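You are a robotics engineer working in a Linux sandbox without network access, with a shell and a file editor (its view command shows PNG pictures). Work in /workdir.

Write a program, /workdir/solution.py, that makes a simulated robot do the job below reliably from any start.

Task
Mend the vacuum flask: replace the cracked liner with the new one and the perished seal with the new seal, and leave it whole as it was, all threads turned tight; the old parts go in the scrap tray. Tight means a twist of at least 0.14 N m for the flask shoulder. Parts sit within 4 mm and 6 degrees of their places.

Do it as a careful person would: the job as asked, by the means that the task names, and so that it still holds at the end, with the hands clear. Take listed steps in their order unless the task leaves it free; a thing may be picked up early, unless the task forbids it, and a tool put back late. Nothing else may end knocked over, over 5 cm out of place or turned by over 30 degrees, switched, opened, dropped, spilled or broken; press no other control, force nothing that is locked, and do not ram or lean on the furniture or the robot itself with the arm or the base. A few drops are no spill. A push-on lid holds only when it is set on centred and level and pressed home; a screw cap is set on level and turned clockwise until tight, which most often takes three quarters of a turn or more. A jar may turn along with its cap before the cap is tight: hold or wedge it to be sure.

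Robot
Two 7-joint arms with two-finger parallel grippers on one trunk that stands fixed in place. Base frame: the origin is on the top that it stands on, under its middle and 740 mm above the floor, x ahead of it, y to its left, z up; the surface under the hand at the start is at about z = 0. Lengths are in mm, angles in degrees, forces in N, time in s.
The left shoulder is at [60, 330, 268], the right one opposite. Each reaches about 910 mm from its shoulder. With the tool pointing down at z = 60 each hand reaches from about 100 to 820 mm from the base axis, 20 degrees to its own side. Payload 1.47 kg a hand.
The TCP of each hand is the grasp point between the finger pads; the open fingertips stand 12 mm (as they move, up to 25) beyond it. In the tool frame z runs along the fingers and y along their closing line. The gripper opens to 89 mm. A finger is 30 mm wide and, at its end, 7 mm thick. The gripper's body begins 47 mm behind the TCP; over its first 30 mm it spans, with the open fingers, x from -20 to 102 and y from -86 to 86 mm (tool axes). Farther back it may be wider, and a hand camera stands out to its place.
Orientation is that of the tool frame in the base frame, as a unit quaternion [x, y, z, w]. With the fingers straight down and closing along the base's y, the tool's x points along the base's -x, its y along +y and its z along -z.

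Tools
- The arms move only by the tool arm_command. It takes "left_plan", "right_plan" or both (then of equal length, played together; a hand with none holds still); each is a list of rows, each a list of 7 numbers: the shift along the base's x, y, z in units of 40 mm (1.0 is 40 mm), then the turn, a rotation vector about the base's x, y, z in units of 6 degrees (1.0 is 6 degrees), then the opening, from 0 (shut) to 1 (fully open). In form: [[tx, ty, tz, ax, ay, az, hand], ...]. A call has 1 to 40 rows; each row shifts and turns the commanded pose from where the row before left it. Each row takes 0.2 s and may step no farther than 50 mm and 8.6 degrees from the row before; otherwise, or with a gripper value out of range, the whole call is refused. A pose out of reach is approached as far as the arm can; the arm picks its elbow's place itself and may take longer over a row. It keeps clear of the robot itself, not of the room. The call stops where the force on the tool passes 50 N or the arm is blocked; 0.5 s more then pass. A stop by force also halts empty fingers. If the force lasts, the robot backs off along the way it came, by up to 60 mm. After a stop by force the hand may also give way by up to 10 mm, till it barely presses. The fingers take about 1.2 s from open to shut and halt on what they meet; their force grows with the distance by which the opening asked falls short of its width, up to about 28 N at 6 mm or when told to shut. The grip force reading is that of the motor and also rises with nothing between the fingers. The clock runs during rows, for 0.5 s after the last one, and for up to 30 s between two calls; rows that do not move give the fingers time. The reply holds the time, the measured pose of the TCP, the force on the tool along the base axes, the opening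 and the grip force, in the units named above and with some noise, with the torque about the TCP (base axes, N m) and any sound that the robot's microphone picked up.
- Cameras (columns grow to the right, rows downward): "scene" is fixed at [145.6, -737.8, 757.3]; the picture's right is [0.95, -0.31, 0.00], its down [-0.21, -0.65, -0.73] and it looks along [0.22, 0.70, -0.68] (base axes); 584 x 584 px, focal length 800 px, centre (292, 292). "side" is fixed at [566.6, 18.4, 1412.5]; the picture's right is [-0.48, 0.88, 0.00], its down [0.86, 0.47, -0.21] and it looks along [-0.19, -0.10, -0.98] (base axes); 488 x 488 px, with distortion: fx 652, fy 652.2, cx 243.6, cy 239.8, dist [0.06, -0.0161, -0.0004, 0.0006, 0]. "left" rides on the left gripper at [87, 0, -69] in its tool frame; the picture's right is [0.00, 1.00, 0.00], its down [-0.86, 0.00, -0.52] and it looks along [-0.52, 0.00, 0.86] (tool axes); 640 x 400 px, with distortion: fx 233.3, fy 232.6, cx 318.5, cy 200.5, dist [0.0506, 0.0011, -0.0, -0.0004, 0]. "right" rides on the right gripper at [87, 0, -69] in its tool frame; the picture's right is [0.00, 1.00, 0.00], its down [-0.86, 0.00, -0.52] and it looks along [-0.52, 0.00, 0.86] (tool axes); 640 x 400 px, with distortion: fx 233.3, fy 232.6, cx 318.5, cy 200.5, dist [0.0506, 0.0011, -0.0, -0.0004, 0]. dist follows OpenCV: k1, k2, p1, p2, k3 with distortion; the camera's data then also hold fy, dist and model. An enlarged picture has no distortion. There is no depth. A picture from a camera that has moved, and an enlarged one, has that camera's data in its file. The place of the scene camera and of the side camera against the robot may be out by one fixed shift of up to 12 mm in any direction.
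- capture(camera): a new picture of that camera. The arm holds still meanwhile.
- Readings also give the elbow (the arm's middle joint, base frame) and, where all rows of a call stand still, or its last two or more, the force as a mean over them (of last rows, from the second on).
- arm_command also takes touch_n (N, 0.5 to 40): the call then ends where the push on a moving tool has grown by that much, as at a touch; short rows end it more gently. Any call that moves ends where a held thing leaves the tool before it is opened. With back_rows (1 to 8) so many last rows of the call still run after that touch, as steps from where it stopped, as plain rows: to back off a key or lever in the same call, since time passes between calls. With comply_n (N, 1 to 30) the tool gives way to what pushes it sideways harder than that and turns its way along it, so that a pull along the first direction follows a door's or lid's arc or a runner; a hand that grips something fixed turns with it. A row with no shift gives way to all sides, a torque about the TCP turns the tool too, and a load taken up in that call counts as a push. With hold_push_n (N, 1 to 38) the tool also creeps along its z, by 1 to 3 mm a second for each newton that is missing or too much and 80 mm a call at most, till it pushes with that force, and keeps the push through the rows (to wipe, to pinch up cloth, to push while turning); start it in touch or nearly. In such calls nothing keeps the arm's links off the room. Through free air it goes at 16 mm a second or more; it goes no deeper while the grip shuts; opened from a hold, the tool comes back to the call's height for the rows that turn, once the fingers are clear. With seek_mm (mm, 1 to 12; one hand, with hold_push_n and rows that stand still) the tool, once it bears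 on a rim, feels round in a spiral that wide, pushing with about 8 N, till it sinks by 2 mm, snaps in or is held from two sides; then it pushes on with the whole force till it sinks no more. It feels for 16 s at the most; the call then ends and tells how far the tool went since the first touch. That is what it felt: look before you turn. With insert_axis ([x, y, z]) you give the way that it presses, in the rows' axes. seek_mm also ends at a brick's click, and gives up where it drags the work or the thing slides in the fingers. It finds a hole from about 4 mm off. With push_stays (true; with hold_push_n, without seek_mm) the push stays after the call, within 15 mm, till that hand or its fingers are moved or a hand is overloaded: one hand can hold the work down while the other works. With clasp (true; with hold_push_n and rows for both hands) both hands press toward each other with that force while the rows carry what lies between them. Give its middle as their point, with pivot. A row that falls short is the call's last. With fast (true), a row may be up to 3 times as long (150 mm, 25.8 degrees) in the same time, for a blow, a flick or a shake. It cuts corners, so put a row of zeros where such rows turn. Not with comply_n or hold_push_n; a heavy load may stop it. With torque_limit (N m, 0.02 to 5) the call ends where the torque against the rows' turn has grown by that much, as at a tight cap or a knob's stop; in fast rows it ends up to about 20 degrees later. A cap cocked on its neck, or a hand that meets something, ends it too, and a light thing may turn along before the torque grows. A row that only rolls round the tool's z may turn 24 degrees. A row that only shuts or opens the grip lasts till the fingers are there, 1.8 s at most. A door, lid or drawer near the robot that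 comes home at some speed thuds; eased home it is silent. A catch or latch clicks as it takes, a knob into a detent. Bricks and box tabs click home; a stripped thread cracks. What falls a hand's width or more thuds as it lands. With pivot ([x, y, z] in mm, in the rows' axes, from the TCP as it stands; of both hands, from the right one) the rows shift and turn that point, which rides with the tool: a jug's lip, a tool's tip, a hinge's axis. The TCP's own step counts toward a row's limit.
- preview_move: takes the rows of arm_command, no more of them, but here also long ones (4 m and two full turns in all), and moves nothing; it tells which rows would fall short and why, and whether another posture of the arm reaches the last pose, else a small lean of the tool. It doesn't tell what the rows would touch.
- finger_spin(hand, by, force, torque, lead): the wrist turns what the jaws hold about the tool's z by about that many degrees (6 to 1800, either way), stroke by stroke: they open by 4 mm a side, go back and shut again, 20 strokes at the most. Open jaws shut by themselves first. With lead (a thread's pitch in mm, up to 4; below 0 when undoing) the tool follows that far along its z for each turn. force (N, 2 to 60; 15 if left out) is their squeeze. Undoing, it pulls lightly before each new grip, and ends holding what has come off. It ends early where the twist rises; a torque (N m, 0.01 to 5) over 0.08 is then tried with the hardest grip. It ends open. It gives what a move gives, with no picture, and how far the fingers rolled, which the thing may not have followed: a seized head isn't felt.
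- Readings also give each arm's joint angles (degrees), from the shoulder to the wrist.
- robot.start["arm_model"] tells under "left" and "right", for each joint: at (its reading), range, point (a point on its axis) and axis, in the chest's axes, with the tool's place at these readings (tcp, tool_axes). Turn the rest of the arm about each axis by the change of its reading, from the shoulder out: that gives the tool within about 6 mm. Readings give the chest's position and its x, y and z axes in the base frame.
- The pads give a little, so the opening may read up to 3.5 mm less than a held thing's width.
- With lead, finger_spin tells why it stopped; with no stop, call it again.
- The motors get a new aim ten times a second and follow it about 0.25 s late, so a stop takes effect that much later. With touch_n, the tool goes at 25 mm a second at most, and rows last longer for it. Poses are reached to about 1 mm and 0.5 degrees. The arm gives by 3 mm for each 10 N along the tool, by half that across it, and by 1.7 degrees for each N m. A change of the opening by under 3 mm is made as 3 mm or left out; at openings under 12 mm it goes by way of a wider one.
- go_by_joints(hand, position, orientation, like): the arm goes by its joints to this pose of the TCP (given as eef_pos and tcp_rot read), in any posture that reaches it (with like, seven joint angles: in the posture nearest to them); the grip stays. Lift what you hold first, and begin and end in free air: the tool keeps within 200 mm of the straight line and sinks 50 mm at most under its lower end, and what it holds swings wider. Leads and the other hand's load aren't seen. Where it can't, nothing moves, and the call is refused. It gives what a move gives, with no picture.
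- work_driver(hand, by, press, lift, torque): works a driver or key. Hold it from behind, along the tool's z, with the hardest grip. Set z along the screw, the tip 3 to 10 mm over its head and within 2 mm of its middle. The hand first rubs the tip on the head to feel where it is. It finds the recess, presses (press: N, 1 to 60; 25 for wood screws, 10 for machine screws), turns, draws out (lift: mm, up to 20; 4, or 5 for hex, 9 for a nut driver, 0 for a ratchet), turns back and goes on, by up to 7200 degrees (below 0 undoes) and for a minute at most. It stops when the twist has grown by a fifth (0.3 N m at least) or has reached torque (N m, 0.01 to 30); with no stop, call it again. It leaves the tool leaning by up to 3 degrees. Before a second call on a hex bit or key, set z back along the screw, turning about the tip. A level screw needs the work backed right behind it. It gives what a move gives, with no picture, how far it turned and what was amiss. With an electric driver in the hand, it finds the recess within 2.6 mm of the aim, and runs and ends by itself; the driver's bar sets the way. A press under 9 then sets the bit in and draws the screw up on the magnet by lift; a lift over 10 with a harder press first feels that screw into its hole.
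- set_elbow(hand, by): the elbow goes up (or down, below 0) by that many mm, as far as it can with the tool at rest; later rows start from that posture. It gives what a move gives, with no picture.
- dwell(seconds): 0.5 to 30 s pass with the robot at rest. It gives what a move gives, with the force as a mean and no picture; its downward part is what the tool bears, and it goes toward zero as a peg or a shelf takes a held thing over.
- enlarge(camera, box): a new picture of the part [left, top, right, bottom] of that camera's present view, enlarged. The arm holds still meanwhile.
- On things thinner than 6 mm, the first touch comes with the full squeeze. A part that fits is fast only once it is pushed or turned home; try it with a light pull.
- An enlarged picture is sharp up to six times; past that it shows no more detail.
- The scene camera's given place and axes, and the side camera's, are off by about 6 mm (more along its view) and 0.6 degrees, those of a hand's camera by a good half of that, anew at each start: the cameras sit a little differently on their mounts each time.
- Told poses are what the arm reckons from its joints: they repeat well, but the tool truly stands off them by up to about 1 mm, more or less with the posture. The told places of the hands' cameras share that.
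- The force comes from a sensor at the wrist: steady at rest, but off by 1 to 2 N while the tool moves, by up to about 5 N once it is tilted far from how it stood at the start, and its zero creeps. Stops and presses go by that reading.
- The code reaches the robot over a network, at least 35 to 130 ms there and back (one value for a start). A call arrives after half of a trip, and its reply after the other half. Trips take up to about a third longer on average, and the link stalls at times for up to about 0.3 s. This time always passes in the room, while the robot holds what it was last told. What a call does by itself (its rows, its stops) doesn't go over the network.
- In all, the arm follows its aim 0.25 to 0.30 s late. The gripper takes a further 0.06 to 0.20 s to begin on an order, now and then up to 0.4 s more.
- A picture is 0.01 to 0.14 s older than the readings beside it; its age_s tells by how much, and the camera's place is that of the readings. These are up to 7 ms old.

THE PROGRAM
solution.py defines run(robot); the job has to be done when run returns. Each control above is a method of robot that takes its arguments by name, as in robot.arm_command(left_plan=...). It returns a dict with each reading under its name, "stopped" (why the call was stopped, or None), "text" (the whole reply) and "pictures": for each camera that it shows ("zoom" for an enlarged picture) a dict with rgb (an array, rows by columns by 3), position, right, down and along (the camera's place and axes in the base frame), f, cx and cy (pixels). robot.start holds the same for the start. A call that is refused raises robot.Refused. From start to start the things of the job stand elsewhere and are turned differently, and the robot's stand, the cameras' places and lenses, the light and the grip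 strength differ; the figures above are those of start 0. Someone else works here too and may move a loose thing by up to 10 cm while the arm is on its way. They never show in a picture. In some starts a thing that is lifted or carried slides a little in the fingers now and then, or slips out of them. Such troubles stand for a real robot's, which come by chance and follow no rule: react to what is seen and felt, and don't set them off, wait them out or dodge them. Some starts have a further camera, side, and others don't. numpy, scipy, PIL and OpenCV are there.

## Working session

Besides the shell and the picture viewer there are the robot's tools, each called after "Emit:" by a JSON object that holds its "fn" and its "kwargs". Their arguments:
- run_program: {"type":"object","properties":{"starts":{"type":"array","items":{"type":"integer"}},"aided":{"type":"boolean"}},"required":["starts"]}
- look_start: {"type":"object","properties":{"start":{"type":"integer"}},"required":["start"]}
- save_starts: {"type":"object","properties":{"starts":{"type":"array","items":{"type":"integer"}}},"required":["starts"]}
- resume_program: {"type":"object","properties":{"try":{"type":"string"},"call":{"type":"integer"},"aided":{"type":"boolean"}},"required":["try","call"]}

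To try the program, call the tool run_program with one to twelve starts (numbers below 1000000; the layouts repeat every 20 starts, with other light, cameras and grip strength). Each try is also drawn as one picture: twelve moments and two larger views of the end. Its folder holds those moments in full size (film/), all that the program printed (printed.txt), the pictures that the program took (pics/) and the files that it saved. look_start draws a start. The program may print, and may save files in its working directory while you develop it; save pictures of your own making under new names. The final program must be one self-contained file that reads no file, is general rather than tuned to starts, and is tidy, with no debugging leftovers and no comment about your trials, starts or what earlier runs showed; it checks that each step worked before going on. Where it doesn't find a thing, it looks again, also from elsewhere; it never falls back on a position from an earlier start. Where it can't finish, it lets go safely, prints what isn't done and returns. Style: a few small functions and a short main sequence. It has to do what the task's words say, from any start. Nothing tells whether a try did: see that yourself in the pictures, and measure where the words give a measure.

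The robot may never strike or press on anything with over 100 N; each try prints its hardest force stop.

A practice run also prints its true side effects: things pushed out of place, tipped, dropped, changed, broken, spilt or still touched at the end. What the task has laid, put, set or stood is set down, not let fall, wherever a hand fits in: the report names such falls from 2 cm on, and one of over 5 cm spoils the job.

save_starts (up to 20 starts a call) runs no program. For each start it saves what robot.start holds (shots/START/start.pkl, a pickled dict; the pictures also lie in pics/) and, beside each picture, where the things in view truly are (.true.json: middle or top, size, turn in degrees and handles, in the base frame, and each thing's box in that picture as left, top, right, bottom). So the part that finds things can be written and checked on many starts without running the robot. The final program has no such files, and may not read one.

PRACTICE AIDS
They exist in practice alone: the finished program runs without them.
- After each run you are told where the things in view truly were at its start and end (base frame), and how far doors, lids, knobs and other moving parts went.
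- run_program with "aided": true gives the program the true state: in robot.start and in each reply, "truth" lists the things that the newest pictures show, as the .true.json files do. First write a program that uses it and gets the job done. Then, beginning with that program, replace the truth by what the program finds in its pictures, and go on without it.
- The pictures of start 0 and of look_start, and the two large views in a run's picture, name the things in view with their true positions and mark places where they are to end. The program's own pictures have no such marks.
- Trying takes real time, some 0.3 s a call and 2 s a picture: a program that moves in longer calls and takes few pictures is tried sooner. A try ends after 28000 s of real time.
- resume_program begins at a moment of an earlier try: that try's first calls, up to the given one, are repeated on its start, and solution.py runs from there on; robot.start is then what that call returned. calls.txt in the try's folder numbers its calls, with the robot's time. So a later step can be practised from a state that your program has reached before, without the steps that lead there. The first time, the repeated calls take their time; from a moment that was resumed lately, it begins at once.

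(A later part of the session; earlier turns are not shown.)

```bash
cd /workdir && cat dev/p3_job.py
```

```text
def at(field, xy):
    """The values of a field over GRID at these points."""
    cell = np.clip(np.rint((xy - GRID[0, 0]) / CELL).astype(int), 0, np.array(field.shape[::-1]) - 1)
    return field[cell[..., 1], cell[..., 0]]


class Bench:
    """What stands where, and how the working arm finds, takes and puts down a part."""

    def __init__(self, robot, parts):
        self.right, self.left = Arm(robot, "right"), Arm(robot, "left")
        self.arm, self.parts, self.held = self.right, parts, None
        self.tray, self.tray_angle = None, 0.0
        self.doubted = np.zeros(2)      # the last place that a part seemed to have left
        self.bumps = []                 # places and headings at which the hand met something on its way down
        self.bad_spots = []             # where putting a part aside has failed
        self.handing_over = False       # whether the next part put aside is meant for the other arm
        self.clutter = np.zeros(GRID.shape[:2], bool)

    def standing(self):
        return [part for part in self.parts if part.xy is not None and part is not self.held]

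    def stack(self, part):
        """The part and those that stand on or under it."""
        return [part] if part.xy is None else [other for other in self.standing() if distance(other.xy, part.xy) < 15]

    def move(self, part, xy):
        for other in self.stack(part):
            other.xy = xy

    def outside_tray(self, xy):
        """How far these points lie beyond the tray's rim; below 0 inside it."""
        return np.max(abs((xy - self.tray) @ frame(self.tray_angle).T) - TRAY, axis=-1)

    # Room for the hand

    def taken(self, z, margin=0.0, but=()):
        """The cells of GRID where the robot, a part or the tray stands higher than z."""
        discs = [((0, 0), 45), (self.arm.base, 75), (self.arm.base * [1, -1], 115)]
        discs += [(part.xy, part.radius) for part in self.standing() if part.top > z and part not in but]
        taken = np.any([distance(GRID, xy) < radius + margin for xy, radius in discs], axis=0)
        outside = self.outside_tray(GRID)
        return taken | (outside < margin) & (z < 35) & ((outside > -8) | (z <= 0))

    def room(self, z, but=()):
        """For each cell of GRID, the distance to the nearest thing that stands higher than z; below 0 inside it."""
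        taken = self.taken(z, but=but) | self.clutter & (z < 260)
        return (ndimage.distance_transform_edt(~taken) - ndimage.distance_transform_edt(taken)) * CELL

    def bumps_at(self, xy):
        return [heading for place, heading in self.bumps if distance(place, xy) < 15]

    def stances(self, xy, z, offset=(0, 0)):
        """For each heading in reach with the hand's point at offset over xy: the gap to the nearest thing,
        the place of the TCP and the roll."""
        arm, found = self.arm, {}
        slant = np.sin(np.radians(arm.lean))
        body, between = HAND_OUTLINE + [80 * slant, 0], [part for part in self.standing() if distance(part.xy, xy) < 15]
        levels = ((self.room(z + 40), body), (self.room(z + 40 - 100 * slant), body[:2]),
                  (self.room(z - 15, but=between), FINGER_CORNERS * [1, arm.opening / 2 + 10] - [TIP * slant, 0]))
        for heading in range(0, 360, 10):
            tcp = xy - offset @ frame(heading)
            wrist = tcp + 245 * slant * unit(heading)
            in_reach = min(arm.reach(wrist, z), arm.reach(wrist, CLEAR_Z)) > 0
            if in_reach and abs(wrap(heading - arm.bearing(wrist))) <= MAX_ROLL - 10:
                gap = min(at(room, tcp + corners @ frame(heading)).min() for room, corners in levels)
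                for bumped in self.bumps_at(xy):
                    gap = min(gap, 0) - 30 if abs(wrap(heading - bumped)) < 25 else gap
                found[heading] = Stance(gap, tcp, wrap(heading - arm.bearing(tcp)))
        if not found:
            self.handing_over = self.held is not None
            raise Setback(f"the {arm.side} arm does not reach {np.round(xy)}")
        return found

    def stance(self, xy, z, offset=(0, 0), toward=None, line=None):
        """A stance with room for the hand. As far as it can, it heads toward one angle, or either way along a line."""
        def worth(heading, stance):
            turn = abs(stance.roll if toward is None else wrap(heading - toward))
            askew = 0 if line is None else abs(wrap(2 * (heading - line))) / 2
            return np.interp(stance.gap, [-100, 10, 30, 50], [-3300, 0, 80, 100]) - 0.1 * turn - 3 * askew
        return max(self.stances(xy, z, offset).items(), key=lambda item: worth(*item))[1]

    def free_rolls(self, xy):
        """The ends of the widest range through which the hand can roll over xy."""
        rolls = np.arange(-MAX_ROLL, MAX_ROLL + 1, 5)
        gaps = at(self.room(CLEAR_Z), xy + 100 * unit(self.arm.bearing(xy) + rolls))
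        runs, _ = ndimage.label(gaps > 40)
        return rolls[runs == np.argmax(np.bincount(runs)[1:]) + 1][[0, -1]]

    def parking_spot(self, near):
        """A bare spot in easy reach, not far from near, with room all round for the hand."""
        outward = GRID - self.arm.base
        far, other = distance(GRID, self.arm.base) + 1e-6, distance(GRID, self.arm.base * [1, -1])
        wrist = at(self.room(170), GRID - 110 * outward / far[..., None])
        score = np.minimum(self.room(0), 115) + np.minimum(wrist, 60) - 0.1 * distance(GRID, near)
        score -= 0.3 * np.maximum(abs(far - 430), 100) + 60 * (other > 580) * self.handing_over
        score -= sum(100 * (distance(GRID, spot) < 80) for spot in self.bad_spots)
        score[(abs(far - 420) > 140) | (other < 300) | (GRID[..., 0] < 100)] = -np.inf
        return peak(score, GRID)[0]

    def leaning_spot(self):
        """A place and a roll at which the hand has room to lie nearly flat, with its wrist to one side."""
        arm, room, found = self.arm, self.room(0), []
        bearing, out = arm.bearing(GRID), distance(GRID, arm.base)
        awkward = 3 * np.maximum(abs(out - 450), 70) + 10 * np.maximum(abs(bearing), 65)
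        for roll in (-90, -65, 65, 90):
            gaps = [at(room, GRID + ahead * unit(bearing + roll)) for ahead in (40, -30, -100, -170, -240)]
            found.append((*peak(np.minimum(np.min(gaps, axis=0), 130) - awkward, GRID), roll))
        xy, _, roll = max(found, key=lambda spot: spot[1])
        print('   LEANING', xy, _ + 860, roll)
        return xy, roll

    # Moving

    def use_arm_for(self, *places):
        """Makes an arm that reaches these places (the first above all) the working one; the right if both do."""
        arm = max((self.right, self.left), key=lambda arm: (
            arm.reach(places[0], 330) > 0, min(0, *(arm.reach(xy, 340, spare=15) for xy in places))))
        self.travel(self.arm.home, HOME_Z, 0)
        if arm is not self.arm:
            self.arm.park()
            self.arm = arm
        arm.swing_home()
        if len(arm.camera.wood) < 1000:
            arm.camera.wide()

    def clear_height(self, xy):
        """The height at which fingers and load pass over all that stands between here and xy."""
        if self.held is None:
            return CLEAR_Z
        way = np.linspace(self.arm.aim[:2], xy, 30)
        tops = [part.top for part in self.standing()
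                if distance(way, part.xy).min() < part.radius + self.held.radius + 25]
        return max(CLEAR_Z, max(tops, default=0) + self.held.hang + 30)

    def travel(self, xy, z, roll):
        """Straight up, across and straight down."""
        arm, high = self.arm, self.clear_height(xy)
        if arm.aim[2] < high:
            arm.go(z=high, step=25)
        arm.cross(np.r_[xy, max(z, high)], roll, step=20 if self.held else 40)
        if z < high:
            arm.go(z=z, step=30)

    # Finding

    def look_round(self, xy):
        """Two wide pictures of a place, from high up on opposite sides."""
        arm, pictures = self.arm, []
        bearing, out = arm.bearing(xy), np.clip(distance(xy, arm.base), 280, 500)
        for roll in (90, -90) if arm.roll > 0 else (-90, 90):
            _, tcp, roll = self.stance(arm.base + out * unit(bearing), HOME_Z, (-60, 0), bearing + roll)
            self.travel(tcp, HOME_Z, roll)
            pictures.append(arm.camera.wide())
        return pictures

    def search(self, part, pictures, feet=None):
        """Finds the part roughly, trying it on the table, in the flask and at the height where it last stood."""
        grid, found = patch([350, -50] if part.xy is None else part.xy, 480, 2.0), []
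        for foot in feet or {0, part.seat, part.foot}:
            others = [other for other in self.standing() if other not in self.stack(part) and not other.seated]
            likely = np.all([distance(grid, other.xy) > 35 for other in others], axis=0)
            if part.xy is not None:
                likely = likely / (1 + (distance(grid, part.xy) / 200) ** 4)
            scores = [likeness(picture, replace(part, foot=foot), grid) for picture in pictures]
            score = np.sum(np.square(ndimage.maximum_filter(scores, (1, 5, 5))), axis=0)
            found.append((*peak(ndimage.uniform_filter(score, 3) * likely, grid), foot))
        xy, score, foot = max(found, key=lambda place: place[1])
        if score < 0.2:
            raise Setback(f"the {part.name} was not found")
        if foot == part.foot:
            self.move(part, xy)
        part.xy, part.foot = xy, foot

    def sight(self, part, toward):
        """Looks straight down on the place where the part should be."""
        arm, camera = self.arm, self.arm.camera
        over = arm.base + max(distance(part.xy, arm.base), 190) * unit(arm.bearing(part.xy))
        z = max(self.clear_height(over), part.top + max(170, 7 * max(part.rings)) - camera.above)
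        _, tcp, roll = self.stance(over, z, [camera.ahead, 0] - camera.error[:2], toward)
        self.travel(tcp, z, roll)
        return camera.sight(part)

    def locate(self, part):
        """Measures the part's axis till two looks from different headings agree; searches if it has gone."""
        arm, last = self.arm, None
        for look in range(7):
            toward = arm.heading + 180 if last else arm.bearing(part.xy) + 80 * np.sign(arm.roll + 1)
            sighting = self.sight(part, toward)
            if sighting is None:
                self.search(part, self.look_round(part.xy))
            elif last is None:
                self.move(part, arm.camera.place(sighting))
            else:
                arm.camera.learn(last, sighting)
                first, second = arm.camera.place(last), arm.camera.place(sighting)
                settled = distance(first, second) < 1 + look / 2 and distance(second, part.xy) < 4
                self.move(part, (first + second) / 2 if settled else second)
                part.cant, part.upturned = (last.cant + sighting.cant) / 2, last.upturned and sighting.upturned
                if settled:
                    return
            last = sighting
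        raise Setback(f"the {part.name} could not be measured")

    def locate_tray(self, pictures=None):
        self.tray, angle = find_tray(pictures or self.look_round(self.tray), None if pictures else self.tray)
        self.tray_angle += wrap(2 * (angle - self.tray_angle)) / 2

    def confirm(self, part):
        """Looks whether the part stands where it was put."""
        sighting = self.sight(part, self.arm.heading)
        if sighting is None or distance(self.arm.camera.place(sighting), part.xy) > 12:
            raise Setback(f"the {part.name} is not where it was put")

    def shows_elsewhere(self, part):
        """Whether a last wide picture shows the part in another place than where it was measured."""
        grid = patch(part.xy, 130, 1.0)
        score = likeness(self.arm.camera.wide(), part, grid, uncoloured=0.5)
        print('   THERE', part.name, round(score[distance(grid, part.xy) < 25].max() / score.max(), 2), round(score.max(), 2))
        return score.max() > max(0.25, score[distance(grid, part.xy) < 25].max() / 0.6)

    # Handling

    def straddle(self, part, z, shift=0.0, line=None):
        """Brings the open fingers down to z on both sides of the located part, if it is still there."""
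        arm = self.arm
        arm.opening = part.width + 22
        corner = unit(arm.lean) @ [14, -TIP] if arm.lean else 0     # leaning fingers grip with their lowest corner
        gap, xy, roll = self.stance(part.xy + shift, z, (corner, 0), line=line)
        print('   GAP', part.name, round(gap), arm.lean, round(at(self.room(part.hang - 15, but=[part]), part.xy)), round(distance(part.xy, self.arm.base)))
        self.travel(xy, max(part.top + 30, 80 if gap > 25 else 200), roll)
        if not part.seated and distance(part.xy, self.doubted) > 5 and self.shows_elsewhere(part):
            self.doubted = part.xy
            raise Setback(f"the {part.name} has been moved")
        if arm.lower(z):
            print('   BUMP', part.name, round(arm.pos[2] - z, 1))
            if part.slipped and part.seated and not part.soft and arm.pos[2] < z + 25:
                return arm.lift(3)      # it has fallen onto the flask and rests too high
            self.bumps.append((part.xy, arm.heading))
            raise Setback(f"the fingers met something at the {part.name}")
        if part.soft and not part.seated and arm.pos[2] < z - 0.7:  # the fingertips would shut into the table
            arm.lift(z - arm.pos[2])

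    def gauge(self, part, z, line=None):
        """Closes the fingers on the part to learn where its axis lies between them.
        A seal slides to the middle and stays there; a liner tilts to it and is seen to fall back."""
        arm, camera = self.arm, self.arm.camera
        self.straddle(part, z, line=line)
        arm.grip(part.width - 2)
        axis, clamped = arm.pos[:2], None if part.soft else camera.zoom(camera.finger_box)
        arm.grip(part.width + 22)
        if clamped:
            axis = axis - lip_shift(camera.zoom(camera.finger_box), clamped, part)
        across = unit(arm.heading + 90)
        print('   GAUGE', part.name, round(arm.heading), round((axis - part.xy) @ across, 2), np.round(axis - arm.pos[:2], 2).tolist())
        self.move(part, part.xy + across * ((axis - part.xy) @ across))

    def holds(self, part):
        return abs(self.arm.width - part.squeezed) < 6 and self.arm.squeeze > 8

    def check_hold(self):
        if not self.holds(self.held):
            raise Setback(f"the {self.held.name} is not in the hand")

    def grasp(self, part):
        self.arm.grip(0)
        self.held = part
        self.check_hold()
        self.arm.lift(15, step=5)
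        self.check_hold()

    def pick(self, part, lean=0):
        if lean:
            self.travel(self.arm.home, CLEAR_Z, 0)
            self.arm.lean_by(lean)
        self.straddle(part, part.foot + part.hang + (3 if lean else 0))
        self.grasp(part)

    def make_room(self, part):
        """Moves parked parts away from one to which the hand could not get down."""
< truncated lines 283-334 >
... self.handing_over = False

    def straighten(self):
        """Takes a leaning hand up clear of everything and points its fingers down again."""
        self.arm.go(z=max(self.arm.aim[2], CLEAR_Z), step=25)
        self.arm.lean_by(0)

    def free_hand(self):
        """Puts down what the hand still holds and takes it clear of everything."""
        arm = self.arm
        arm.play([arm.row()])
        if abs(arm.lean) > 30:
            self.straighten()
        if self.held and self.holds(self.held):
            self.set_aside()
        elif self.held:
            self.held.slipped = True
            if distance(arm.pos[:2], self.held.xy) > 25:
                self.held.xy, self.held.foot = arm.pos[:2].copy(), 0
        self.held = None
        arm.grip(min(max(arm.opening, arm.width + 16), OPEN))
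        arm.go(z=max(arm.aim[2], CLEAR_Z), step=25)
        if arm.lean:
            arm.go(arm.home, roll=0)
            arm.lean_by(0)

    def press(self, part):
        """Presses on the part's top with the fingertips, and checks that it is as low as it should be."""
        arm = self.arm
        arm.go(z=max(arm.aim[2], part.top + 45), step=20)
        arm.opening = 28
        self.travel(part.xy, part.top + 45, self.stance(part.xy, part.top + TIP).roll)
        arm.lower(part.top + TIP - 5, touch=6, step=2)
        over = arm.pos[2] - TIP - part.top
        print('   PRESS', part.name, round(over, 1), arm.push)
        arm.go(z=arm.aim[2] + 20)
        if abs(over) > 3.5:
            raise Setback(f"the {part.name} is not home")


class Job(Bench):
    """The steps of the mending. Each can begin again from wherever a setback has left its part."""

    def __init__(self, robot):
        self.body = Part("flask body", 135, 95, (42, 45), ("green", 42, 45), seat=0)
        self.cover = Part("flask cover", 72, 30, (30,), ("green", 0, 26), seat=171, width=59, squeezed=58, hang=47)
        self.shoulder = Part("flask shoulder", 113, 47, (19,), ("blue", 19, 23), seat=123, width=51, squeezed=51,
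                             hang=75)
        self.old_liner = Part("cracked liner", 185, 39, (14, 17.5), ("grey", 0, 12), seat=10, width=36, squeezed=36,
                              hang=179)
        self.old_seal = Part("perished seal", 12, 22, (14, 22), ("brown", 15, 21), seat=186, width=44, squeezed=21,
                             hang=25, soft=True)
        self.new_liner = replace(self.old_liner, name="new liner", foot=4)
        self.new_seal = replace(self.old_seal, name="new seal", tint=("red", 15, 21))
        self.carton = Part("liner carton", 50, 60, (), (), seat=None)
        self.flask = [self.body, self.old_liner, self.old_seal, self.shoulder, self.cover]
        self.undone = 0.0           # how far the shoulder is unscrewed
        self.miss = np.zeros(2)     # how far beside the liner's axis the seal has come down so far
        super().__init__(robot, self.flask + [self.new_liner, self.new_seal, self.carton])

    def find_the_parts(self):
        self.left.park()
        self.right.swing_home()
        jitter = np.random.default_rng().uniform(-40, 40, 2) if self.tray is not None else 0
        self.tray = np.array([330.0, 70.0])
        for part in self.parts:
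            part.xy = None
        pictures = self.look_round(np.add([350, -230], jitter)) + self.look_round(self.tray + jitter)
        self.locate_tray(pictures)
        for part, foot in ((self.cover, self.cover.seat), (self.new_liner, 4), (self.new_seal, 0)):
            self.search(part, pictures, [foot])
        for part in self.flask:
            part.xy, part.foot = self.cover.xy, part.seat
        self.carton.xy = self.new_liner.xy
        self.clutter = ndimage.binary_opening(~bare_table(pictures) & ~self.taken(0, 20), np.ones((9, 9)))
        self.clutter[[0, -1]] = True    # nothing is known beyond the grid's sides

    def take_the_cover_off(self):
        self.use_arm_for(self.cover.xy)
        self.take(self.cover)
        self.set_aside()
        self.confirm(self.cover)

    def regrip(self, roll):
        """Takes the shoulder anew, at the height to which its thread has brought it."""
        arm, shoulder = self.arm, self.shoulder
        arm.grip(shoulder.width + 12)
        arm.lower(shoulder.seat + shoulder.hang + np.clip(self.undone, 0, THREAD) * PITCH / 360)
        arm.go(roll=roll)
        arm.grip(0)
        if not self.holds(shoulder):
            raise Setback("the flask shoulder is not in the hand")

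    def turn_shoulder(self, by, push, **options):
        """Pressing down keeps the body from turning along. Returns why the turn was stopped."""
        begin = self.arm.roll
        stopped = self.arm.turn_pressing(by, push, **options)
        self.undone += self.arm.roll - begin
        return stopped

    def lift_off(self, empty):
        """The weight on a short lift tells whether the gripped shoulder is off; if so, it is set aside."""
        arm = self.arm
        arm.lift(8, step=4)
        print('   UNSCREW', self.undone, arm.push - empty)
        if arm.push < empty - 2.4:
            arm.lower(arm.aim[2] - 12, touch=4.5, step=3)
            return False
        self.grasp(self.shoulder)
        self.set_aside()
        self.confirm(self.shoulder)
        return True

    def unscrew_the_shoulder(self):
        shoulder = self.shoulder
        if not shoulder.seated:
            return
        self.use_arm_for(shoulder.xy)
        self.locate(shoulder)
        self.straddle(shoulder, shoulder.foot + shoulder.hang + 3)
        arm, empty, (first, last) = self.arm, self.arm.push, self.free_rolls(shoulder.xy)
        if self.undone > THREAD - 30:
            arm.grip(0)
            if self.lift_off(empty):
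                return
        while self.undone < 2 * THREAD:
            self.regrip(first)
            if self.undone < 36:
                self.turn_shoulder(36, 32, step=2)
            stroke = last - arm.roll if self.undone < THREAD else 30
            stopped = self.turn_shoulder(stroke, 16, step=16, torque_limit=0.08)
            arm.ease()
            if (stopped or self.undone > THREAD - 30) and self.lift_off(empty):
                return
        self.undone = 0.0
        raise Setback("the flask shoulder does not come off")

    def slide_up(self, seal, pinch):
        """A light pinch slides a seal up onto the liner's lip; squeezed any lower, it clamps the liner.
        Returns whether the seal has come off, without the liner."""
        arm, empty = self.arm, self.arm.push
        for opening in (pinch, pinch, pinch, pinch if seal.steep else 38, 0):
            if opening == 0 and seal.steep:
                arm.go(seal.xy - 1.6 * seal.cant, step=2)
            arm.grip(opening)
            arm.lift(8.4, step=3)
            print('   PULL', opening, arm.pos[2], arm.width, arm.squeeze, round(arm.push - empty, 1))
            if arm.push < empty - 1.3:
                arm.lower(LIP - 10)
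                return False
        return self.holds(seal)

    def pull_off(self, seal):
        """Takes a seal off the liner; a cocked one by the two sides that are level with each other."""
        for pinch in (42.0, 41.6, 42.3, 41.2):
            self.locate(seal)
            if not seal.seated:
                return self.take(seal)
            self.straddle(seal, LIP - 6, line=angle_of(seal.cant) if seal.cocked else None)
            if self.slide_up(seal, pinch):
                return self.grasp(seal)
            self.arm.grip(64)
        raise Setback(f"the {seal.name} does not come off")

    def scrap(self, part, along):
        self.use_arm_for(part.xy, self.tray + along * unit(self.tray_angle))
        self.locate_tray()
        if part.soft and part.seated:
            self.pull_off(part)
        else:
            self.take(part)
        self.set_down(self.tray + along * unit(self.tray_angle), 4, 35)
        self.let_go(4)
        self.confirm(part)
        self.locate_tray()
        if self.outside_tray(part.xy) > 0:
            raise Setback(f"the {part.name} is not in the tray")

    def scrap_the_seal(self):
        self.scrap(self.old_seal, 45)

    def scrap_the_liner(self):
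        self.scrap(self.old_liner, -45)

    def fit_the_liner(self):
        liner = self.new_liner
        self.use_arm_for(liner.xy, self.body.xy)
        self.take(liner)
        self.locate(self.body)
        self.set_down(self.body.xy, liner.seat, self.body.top)
        self.let_go(liner.seat)
        self.confirm(liner)

    def turn_over(self, seal):
        """Turns an upturned seal past its edge by leaning the hand from one side far to the other.
        It is taken from the top of the cover, as the table would be in the way of the first lean."""
        arm, cover = self.arm, self.cover
        self.pick(seal)
        self.locate(cover)
        self.set_down(cover.xy, cover.top, cover.top)
        arm.go(z=arm.aim[2] + 3)
        self.let_go(cover.top)
        self.locate(seal)
        self.pick(seal, 55)
        self.straighten()
        xy, roll = self.leaning_spot()
        self.travel(xy, 150, roll)
        arm.lean_by(-68)
        arm.lower(15, 1.5, step=3)
        self.let_go(0)
        self.free_hand()

    def take_squarely(self, seal):
        """Centres a seal between the fingers and takes it crosswise; returns how far ahead of the TCP it sits."""
        arm = self.arm
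        self.get_at(seal)
        if seal.upturned:
            self.turn_over(seal)
            raise Setback("the new seal lay upside down")
        self.gauge(seal, seal.foot + seal.hang)
        self.straddle(seal, seal.foot + seal.hang, line=arm.heading + 90)
        arm.grip(0)
        ahead = (seal.xy - arm.pos[:2]) @ unit(arm.heading)
        self.grasp(seal)
        return ahead

    def lay_on(self, seal, liner):
        """Lets the squeezed seal spring round on the liner's lip, with the fingers down beside it as walls."""
        arm = self.arm
        self.locate(liner)
        for across in (90, 0):
            self.gauge(liner, LIP + 6, arm.bearing(liner.xy) + across)
        roll, forward = arm.roll, unit(arm.heading)
        xy = liner.xy - self.miss - (self.take_squarely(seal) + SPRING) * forward
        self.set_down(xy, LIP, LIP, roll)
        arm.go(z=arm.aim[2] + 1)
        arm.centre(xy)
        print('   LAY', np.round(frame(arm.heading) @ (arm.pos[:2] - xy), 2).tolist(), np.round(xy - liner.xy, 2).tolist(), arm.pos[2])
        arm.grip(seal.width - 4)
        for _ in range(2):
            arm.lower(LIP + 4, touch=5, step=3)
        arm.grip(seal.width + 1)
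        self.let_go(seal.seat)

    def level(self, seal):
        """Pushes a cocked seal from its low side till it drops over the liner's neck; returns whether it has."""
        for _ in range(4):
            self.locate(seal)
            print('   CANT', np.hypot(*seal.cant).round(2), angle_of(seal.cant).round())
            if not seal.seated or seal.steep or not seal.cocked:
                break
            low = angle_of(seal.cant)
            self.straddle(seal, LIP + 5, shift=-5 * unit(low), line=low + 90)
            self.arm.grip(seal.width)
            self.arm.grip(64)
        return seal.seated and not seal.cocked

    def fit_the_seal(self):
        seal = self.new_seal
        self.use_arm_for(seal.xy, self.body.xy)
        if seal.seated and not self.level(seal):
            self.miss = self.miss + seal.cant / 6
            self.pull_off(seal)
            self.set_aside()
        if not seal.seated:
            self.lay_on(seal, self.new_liner)
            if not self.level(seal):
                raise Setback("the new seal does not sit level")
        self.press(seal)

    def tighten(self):
        """Turns on in small steps, pressing hard so that the body stays; returns whether the twist is reached."""
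        arm = self.arm
        for step in range(20):
            arm.turn_pressing(-2, 28, step=1.5)
            arm.play([arm.row()] * 3)
            print('   TIGHT', arm.roll, arm.twist, arm.push)
            if arm.twist > TIGHT or step > 5 and arm.twist < 0.08:
                break
        return arm.twist > 0.17

    def screw_down(self, first, last):
        """Screws the held shoulder down, stroke by stroke, till it is tight."""
        arm, self.undone = self.arm, THREAD
        while self.undone > -THREAD:
            stopped = self.turn_shoulder(last - arm.roll, 16, step=12, torque_limit=0.08)
            print('   SCREW', self.undone, arm.pos, arm.twist, stopped)
            if arm.roll - last < 50:
                arm.ease()
                self.regrip(first)
            if stopped and self.tighten():
                self.undone = 0.0
                return
        self.undone = 0.0
        raise Setback("the flask shoulder does not get tight")

    def screw_the_shoulder_on(self):
        shoulder, seal = self.shoulder, self.new_seal
        self.unscrew_the_shoulder()
        if seal.cocked or not seal.seated:
            self.fit_the_seal()
        self.use_arm_for(shoulder.xy, self.body.xy)
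        self.take(shoulder)
        self.locate(seal)
        if seal.cocked or not seal.seated:
            raise Setback("the new seal has left its seat")
        last, first = self.free_rolls(self.body.xy)
        self.set_down(self.body.xy, shoulder.seat + 6, seal.top, first)
        shoulder.xy, shoulder.foot, self.held = self.body.xy, shoulder.seat, None
        self.screw_down(first, last)
        self.arm.ease()
        self.arm.grip(shoulder.width + 16)
        self.press(shoulder)

    def put_the_cover_on(self):
        cover = self.cover
        self.use_arm_for(cover.xy, self.shoulder.xy)
        self.take(cover)
        self.locate(self.shoulder)
        self.set_down(self.shoulder.xy, cover.seat, self.shoulder.top)
        self.let_go(cover.seat)
        self.press(cover)
        self.confirm(cover)


def attempt(job, step, troubles):
    """Tries a step, each time from a free hand, till it works; returns the last setback if it never does."""
    setback = None
    for _ in range(TRIES):
        try:
            if setback:
                job.free_hand()
            return step()
        except troubles as trouble:
            setback = trouble
            print(f"Setback: {trouble}.")
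    return setback


def run(robot):
    job, troubles = Job(robot), (Setback, robot.Refused)
    steps = [job.find_the_parts, job.take_the_cover_off, job.unscrew_the_shoulder, job.scrap_the_seal,
             job.scrap_the_liner, job.fit_the_liner, job.fit_the_seal, job.screw_the_shoulder_on, job.put_the_cover_on]
    for number, step in enumerate(steps):
        print('STEP', step.__name__)
        setback = attempt(job, step, troubles)
        if setback:
            left = ", ".join(step.__name__.replace("_", " ") for step in steps[number:])
            print(f"Not done: {left}. Reason: {setback}.")
            break
    attempt(job, job.free_hand, troubles)
```

```bash
cd /workdir && cat dev/p2_see.py
```

```text
def patch(xy, half, cell):
    """A square grid of points round xy."""
    steps = np.arange(-round(half / cell), round(half / cell) + 1) * cell
    return np.stack(np.meshgrid(steps, steps), axis=-1) + xy


def rectify(picture, xy, z):
    """The picture's colours at the points xy of the level plane z, and which of them it shows."""
    ray = np.dstack([xy, np.full(xy.shape[:2], z)]) - picture["position"]
    depth = np.maximum(ray @ picture["along"], 1.0)
    u, v = ray @ picture["right"] / depth, ray @ picture["down"] / depth
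    k1, k2 = picture.get("dist", (0.0, 0.0))[:2]
    square = np.minimum(u * u + v * v, 9.0)
    gain = 1 + k1 * square + k2 * square**2
    cols = (picture["cx"] + picture["f"] * u * gain).astype(np.float32)
    rows = (picture["cy"] + picture.get("fy", picture["f"]) * v * gain).astype(np.float32)
    rgb = picture["rgb"].astype(np.float32)
    shown = (cols > 1) & (cols < rgb.shape[1] - 2) & (rows > 1) & (rows < rgb.shape[0] - 2)
    return cv2.remap(rgb, cols, rows, cv2.INTER_LINEAR, borderMode=cv2.BORDER_REPLICATE), shown


def hues(rgb):
    """How much redder and how much bluer than green a colour is."""
    r, g, b = np.moveaxis(rgb, -1, 0)
    return (r - g) / (r + g + 20), (b - g) / (b + g + 20)


def tinted(rgb, colour):
    """Where a colour-balanced picture has this colour."""
    redder, bluer = hues(rgb)
    return {"green": (redder < -0.04) & (bluer < 0.03), "red": redder > 0.27, "blue": bluer > 0.08,
            "brown": (abs(redder - 0.18) < 0.09) & (bluer > -0.15) & (rgb[..., 1] < 85),
            "wood": (abs(redder - 0.12) < 0.055) & (abs(bluer + 0.15) < 0.075),
            "grey": (abs(redder) < 0.07) & (abs(bluer) < 0.11) | (rgb.max(axis=-1) < 35)}[colour]


def wood_in(picture):
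    """Samples of the table's colour: under any colour cast, wood is the warmest large area."""
    rgb, shown = rectify(picture, patch([350, 0], 400, 10.0), 0.0)
    colours = rgb[shown]
    warmth = np.subtract(*hues(colours))
    return colours[warmth > np.percentile(warmth, 90) - 0.1] if shown.any() else colours


def edges(rgb, shown):
    """Edge directions as complex numbers of twice the angle, of size 1 where an edge is clear."""
    smooth = cv2.GaussianBlur(np.log(rgb + 20), (0, 0), 0.8)
    slope = np.gradient(smooth, axis=1) + 1j * np.gradient(smooth, axis=0)
    return shown * (slope**2).sum(axis=-1) / ((abs(slope)**2).sum(axis=-1) + 0.004)


def likeness(picture, part, grid, uncoloured=0.0):
    """From 0 to 1: how much the picture looks as if the part stood at each point of the grid.
    Uncoloured is what its round edges count for where its colour doesn't show."""
    cell = grid[0, 1, 0] - grid[0, 0, 0]
    rgb, shown = rectify(picture, grid, part.top)
    offset = patch(0, max(*part.rings, part.tint[2]) + 2 * cell, cell) @ [1, 1j]
    rings = sum(np.exp(-((abs(offset) - radius) / cell) ** 2) for radius in part.rings)
    roundness = fftconvolve(edges(rgb, shown), rings * np.exp(-2j * np.angle(offset)) / rings.sum(), "same")
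    colour, inner, outer = part.tint
    band = (abs(offset) >= inner) & (abs(offset) <= outer)
    share = fftconvolve(tinted(rgb, colour) * shown, band / band.sum(), "same")
    return np.maximum(roundness.real, 0) * np.clip(2 * share, uncoloured, 1)


def peak(score, grid):
    best = np.unravel_index(np.argmax(score), score.shape)
    return grid[best], score[best]


def axis_of(picture, part, guess):
    """The point near the guess round which the rings of the part's top come out sharpest."""
    radii = np.arange(min(part.rings) - 2.5, max(part.rings) + 2.5, 0.15)
    spokes = radii[:, None] * unit(np.arange(0, 360, 4.0))[:, None]
    spokes = spokes[rectify(picture, guess + 1.08 * spokes, part.top)[1].all(axis=1)]

    def blur(shift):
        r, g, b = np.log(rectify(picture, guess + shift + spokes, part.top)[0] + 20).mean(axis=0).T
        slopes = ndimage.gaussian_filter1d([3 * (r - g), 3 * (b - g), g], 1.5, order=1, mode="nearest")
        return -np.sum(slopes**2)
    return guess + brute(blur, [(-2, 2)] * 2, Ns=9) if len(spokes) > 30 else guess


def outline(picture, seal, guess):
    """The middle of a seal's outline, and how far its hole is off that: toward the low side, if it is cocked."""
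    grid = patch(guess, 30, 0.25)
    redder, out = hues(cv2.GaussianBlur(rectify(picture, grid, seal.top)[0], (0, 0), 1.5))[0], distance(grid, guess)
    level = 0.75 * np.percentile(redder[abs(out - 18) < 2], 60)
    ring = ndimage.binary_opening((redder > level) & (out < 28), np.ones((7, 7)))
    whole = ndimage.binary_fill_holes(ring)
    if not (whole & ~ring).any():
        return guess, np.zeros(2)
    middle = grid[whole].mean(axis=0)
    return middle, grid[whole & ~ring].mean(axis=0) - middle


def shows_underside(picture, seal, xy):
    """A seal that lies upside down shows its flange as a dark band inside its wall."""
    circles = xy + np.multiply.outer([16.5, 20.0], unit(np.arange(0, 360, 4.0)))
    flange, wall = np.median(rectify(picture, circles, seal.top)[0][..., 0], axis=1)
    print('   UNDERSIDE', round(flange / wall, 2))
    return flange < 0.85 * wall


def lip_shift(first, second, liner):
    """How far the liner's lip has moved from one close picture to the other."""
    grid = patch(liner.xy, 30, 0.5)
    middle = peak(likeness(first, liner, grid, uncoloured=1.0), grid)[0]
    spokes = middle + np.linspace(12, 16.5, 30)[:, None] * unit(np.arange(0, 360, 3.0))[:, None]

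    def lip(picture, shift):
        grey = np.log(rectify(picture, spokes + shift, liner.top)[0].sum(axis=-1) + 60)
        return ndimage.gaussian_filter1d(grey, 1.5, order=1, mode="nearest").ravel()
    before = lip(first, 0)
    return brute(lambda shift: -np.corrcoef(before, lip(second, shift))[0, 1], [(-3, 3)] * 2, Ns=13)


def find_tray(pictures, near=None):
    """Middle and direction of the dark grey rectangle that stands out most from the table."""
    votes, views = np.zeros((2, *GRID.shape[:2]))
    for picture in pictures:
        rgb, shown = rectify(picture, GRID, 20.0)
        votes += shown & tinted(rgb, "grey") & (abs(rgb[..., 1] - 75) < 45)
        views += shown
    found, possible = [], distance(GRID, [350, 0]) < 450 if near is None else distance(GRID, near) < 150
    for angle in range(0, 180, 5):
        outside = np.max(abs(patch(0, 170, CELL) @ frame(angle).T) - TRAY, axis=-1)
        inside, round_it = outside < 0, (outside >= 0) & (outside < 25)
        shape = inside / inside.sum() - round_it / round_it.sum()
        found.append((*peak(fftconvolve(votes / np.maximum(views, 1), shape, "same") * possible, GRID), angle))
    xy, score, angle = max(found, key=lambda tray: tray[1])
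    if score < 0.45:
        raise Setback("the scrap tray was not found")
    return xy, angle


def bare_table(pictures):
    """The cells of GRID in which any of the pictures shows the table's wood."""
    plans = [rectify(picture, GRID, 0.0) for picture in pictures]
    woods = [ndimage.binary_opening(shown & tinted(rgb, "wood"), np.ones((3, 3))) for rgb, shown in plans]
    return np.any(woods, axis=0)


class Camera:
    """A hand's camera. It takes its colour balance from the table's wood, and it learns how far it is
    off its told place from seeing one point at two headings."""

    def __init__(self, robot, side, pos, rot):
        self.robot, self.side = robot, side
        told = robot.start["pictures"][side]
        self.wood = [WOOD]          # samples of the table as this camera sees it
        self.ahead, _, self.above = rot.inv().apply(told["position"] - pos) * [1, -1, -1]
        self.plumb_box = self.box(told, rot.apply([0, 0, 1]), 96, 60)
        self.finger_box = self.box(told, pos + rot.apply([0, 0, 6]) - told["position"], 56, 45)
        self.error = np.zeros(4)    # ahead and left at 200 mm under the camera, and their growth per 100 mm
        self.terms, self.gaps = np.diag([0.03, 0.03, 1.0, 1.0]), np.zeros(4)

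    @staticmethod
    def box(picture, ray, wide, high):
        """The part of the picture round a ray in its middle plane."""
        row = picture["cy"] + picture["f"] * (ray @ picture["down"]) / (ray @ picture["along"])
        return [int(picture["cx"] - wide), max(int(row - high), 0), int(picture["cx"] + wide), int(row + high)]

    @staticmethod
    def sway(picture, z):
        """The matrix that turns the camera's error into the shift of what it sees at height z."""
        turn = frame(angle_of(-picture["along"])).T
        return np.hstack([turn, turn * (picture["position"][2] - z - 200) / 100])

    def balanced(self, picture):
        return {**picture, "rgb": picture["rgb"] * WOOD / np.median(self.wood, axis=0)}

    def wide(self):
        picture = self.robot.capture(camera=self.side)["pictures"][self.side]
        self.wood = np.vstack([self.wood, wood_in(picture)])
        shift = self.sway(picture, picture["position"][2] - 200) @ self.error
        return self.balanced({**picture, "position": picture["position"] - np.r_[shift, 0]})

    def zoom(self, box):
        return self.balanced(self.robot.enlarge(camera=self.side, box=box)["pictures"]["zoom"])

    def sight(self, part):
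        """The part as seen straight under the camera; None if it isn't there."""
        picture = self.zoom(self.plumb_box)
        grid = patch(part.xy, max(part.rings) + 25, 0.6)
        xy, score = peak(likeness(picture, part, grid), grid)
        if score < 0.2:
            return None
        middle, cant = outline(picture, part, xy) if part.soft and part.seated else (xy, np.zeros(2))
        xy = middle if np.hypot(*cant) > STEEP else axis_of(picture, part, xy)
        upturned = part.soft and not part.seated and shows_underside(picture, part, xy)
        return Sighting(xy, self.sway(picture, part.top), cant, upturned)

    def place(self, sighting):
        return sighting.xy - sighting.sway @ self.error

    def learn(self, first, second):
        """Takes in two sightings of one thing; a pair that disagrees with the rest counts for little."""
        if distance(self.place(first), self.place(second)) < 25:
            self.terms = np.vstack([self.terms, first.sway - second.sway])
            self.gaps = np.r_[self.gaps, first.xy - second.xy]
            self.error = least_squares(lambda error: self.terms @ error - self.gaps, self.error, loss="soft_l1").x
```

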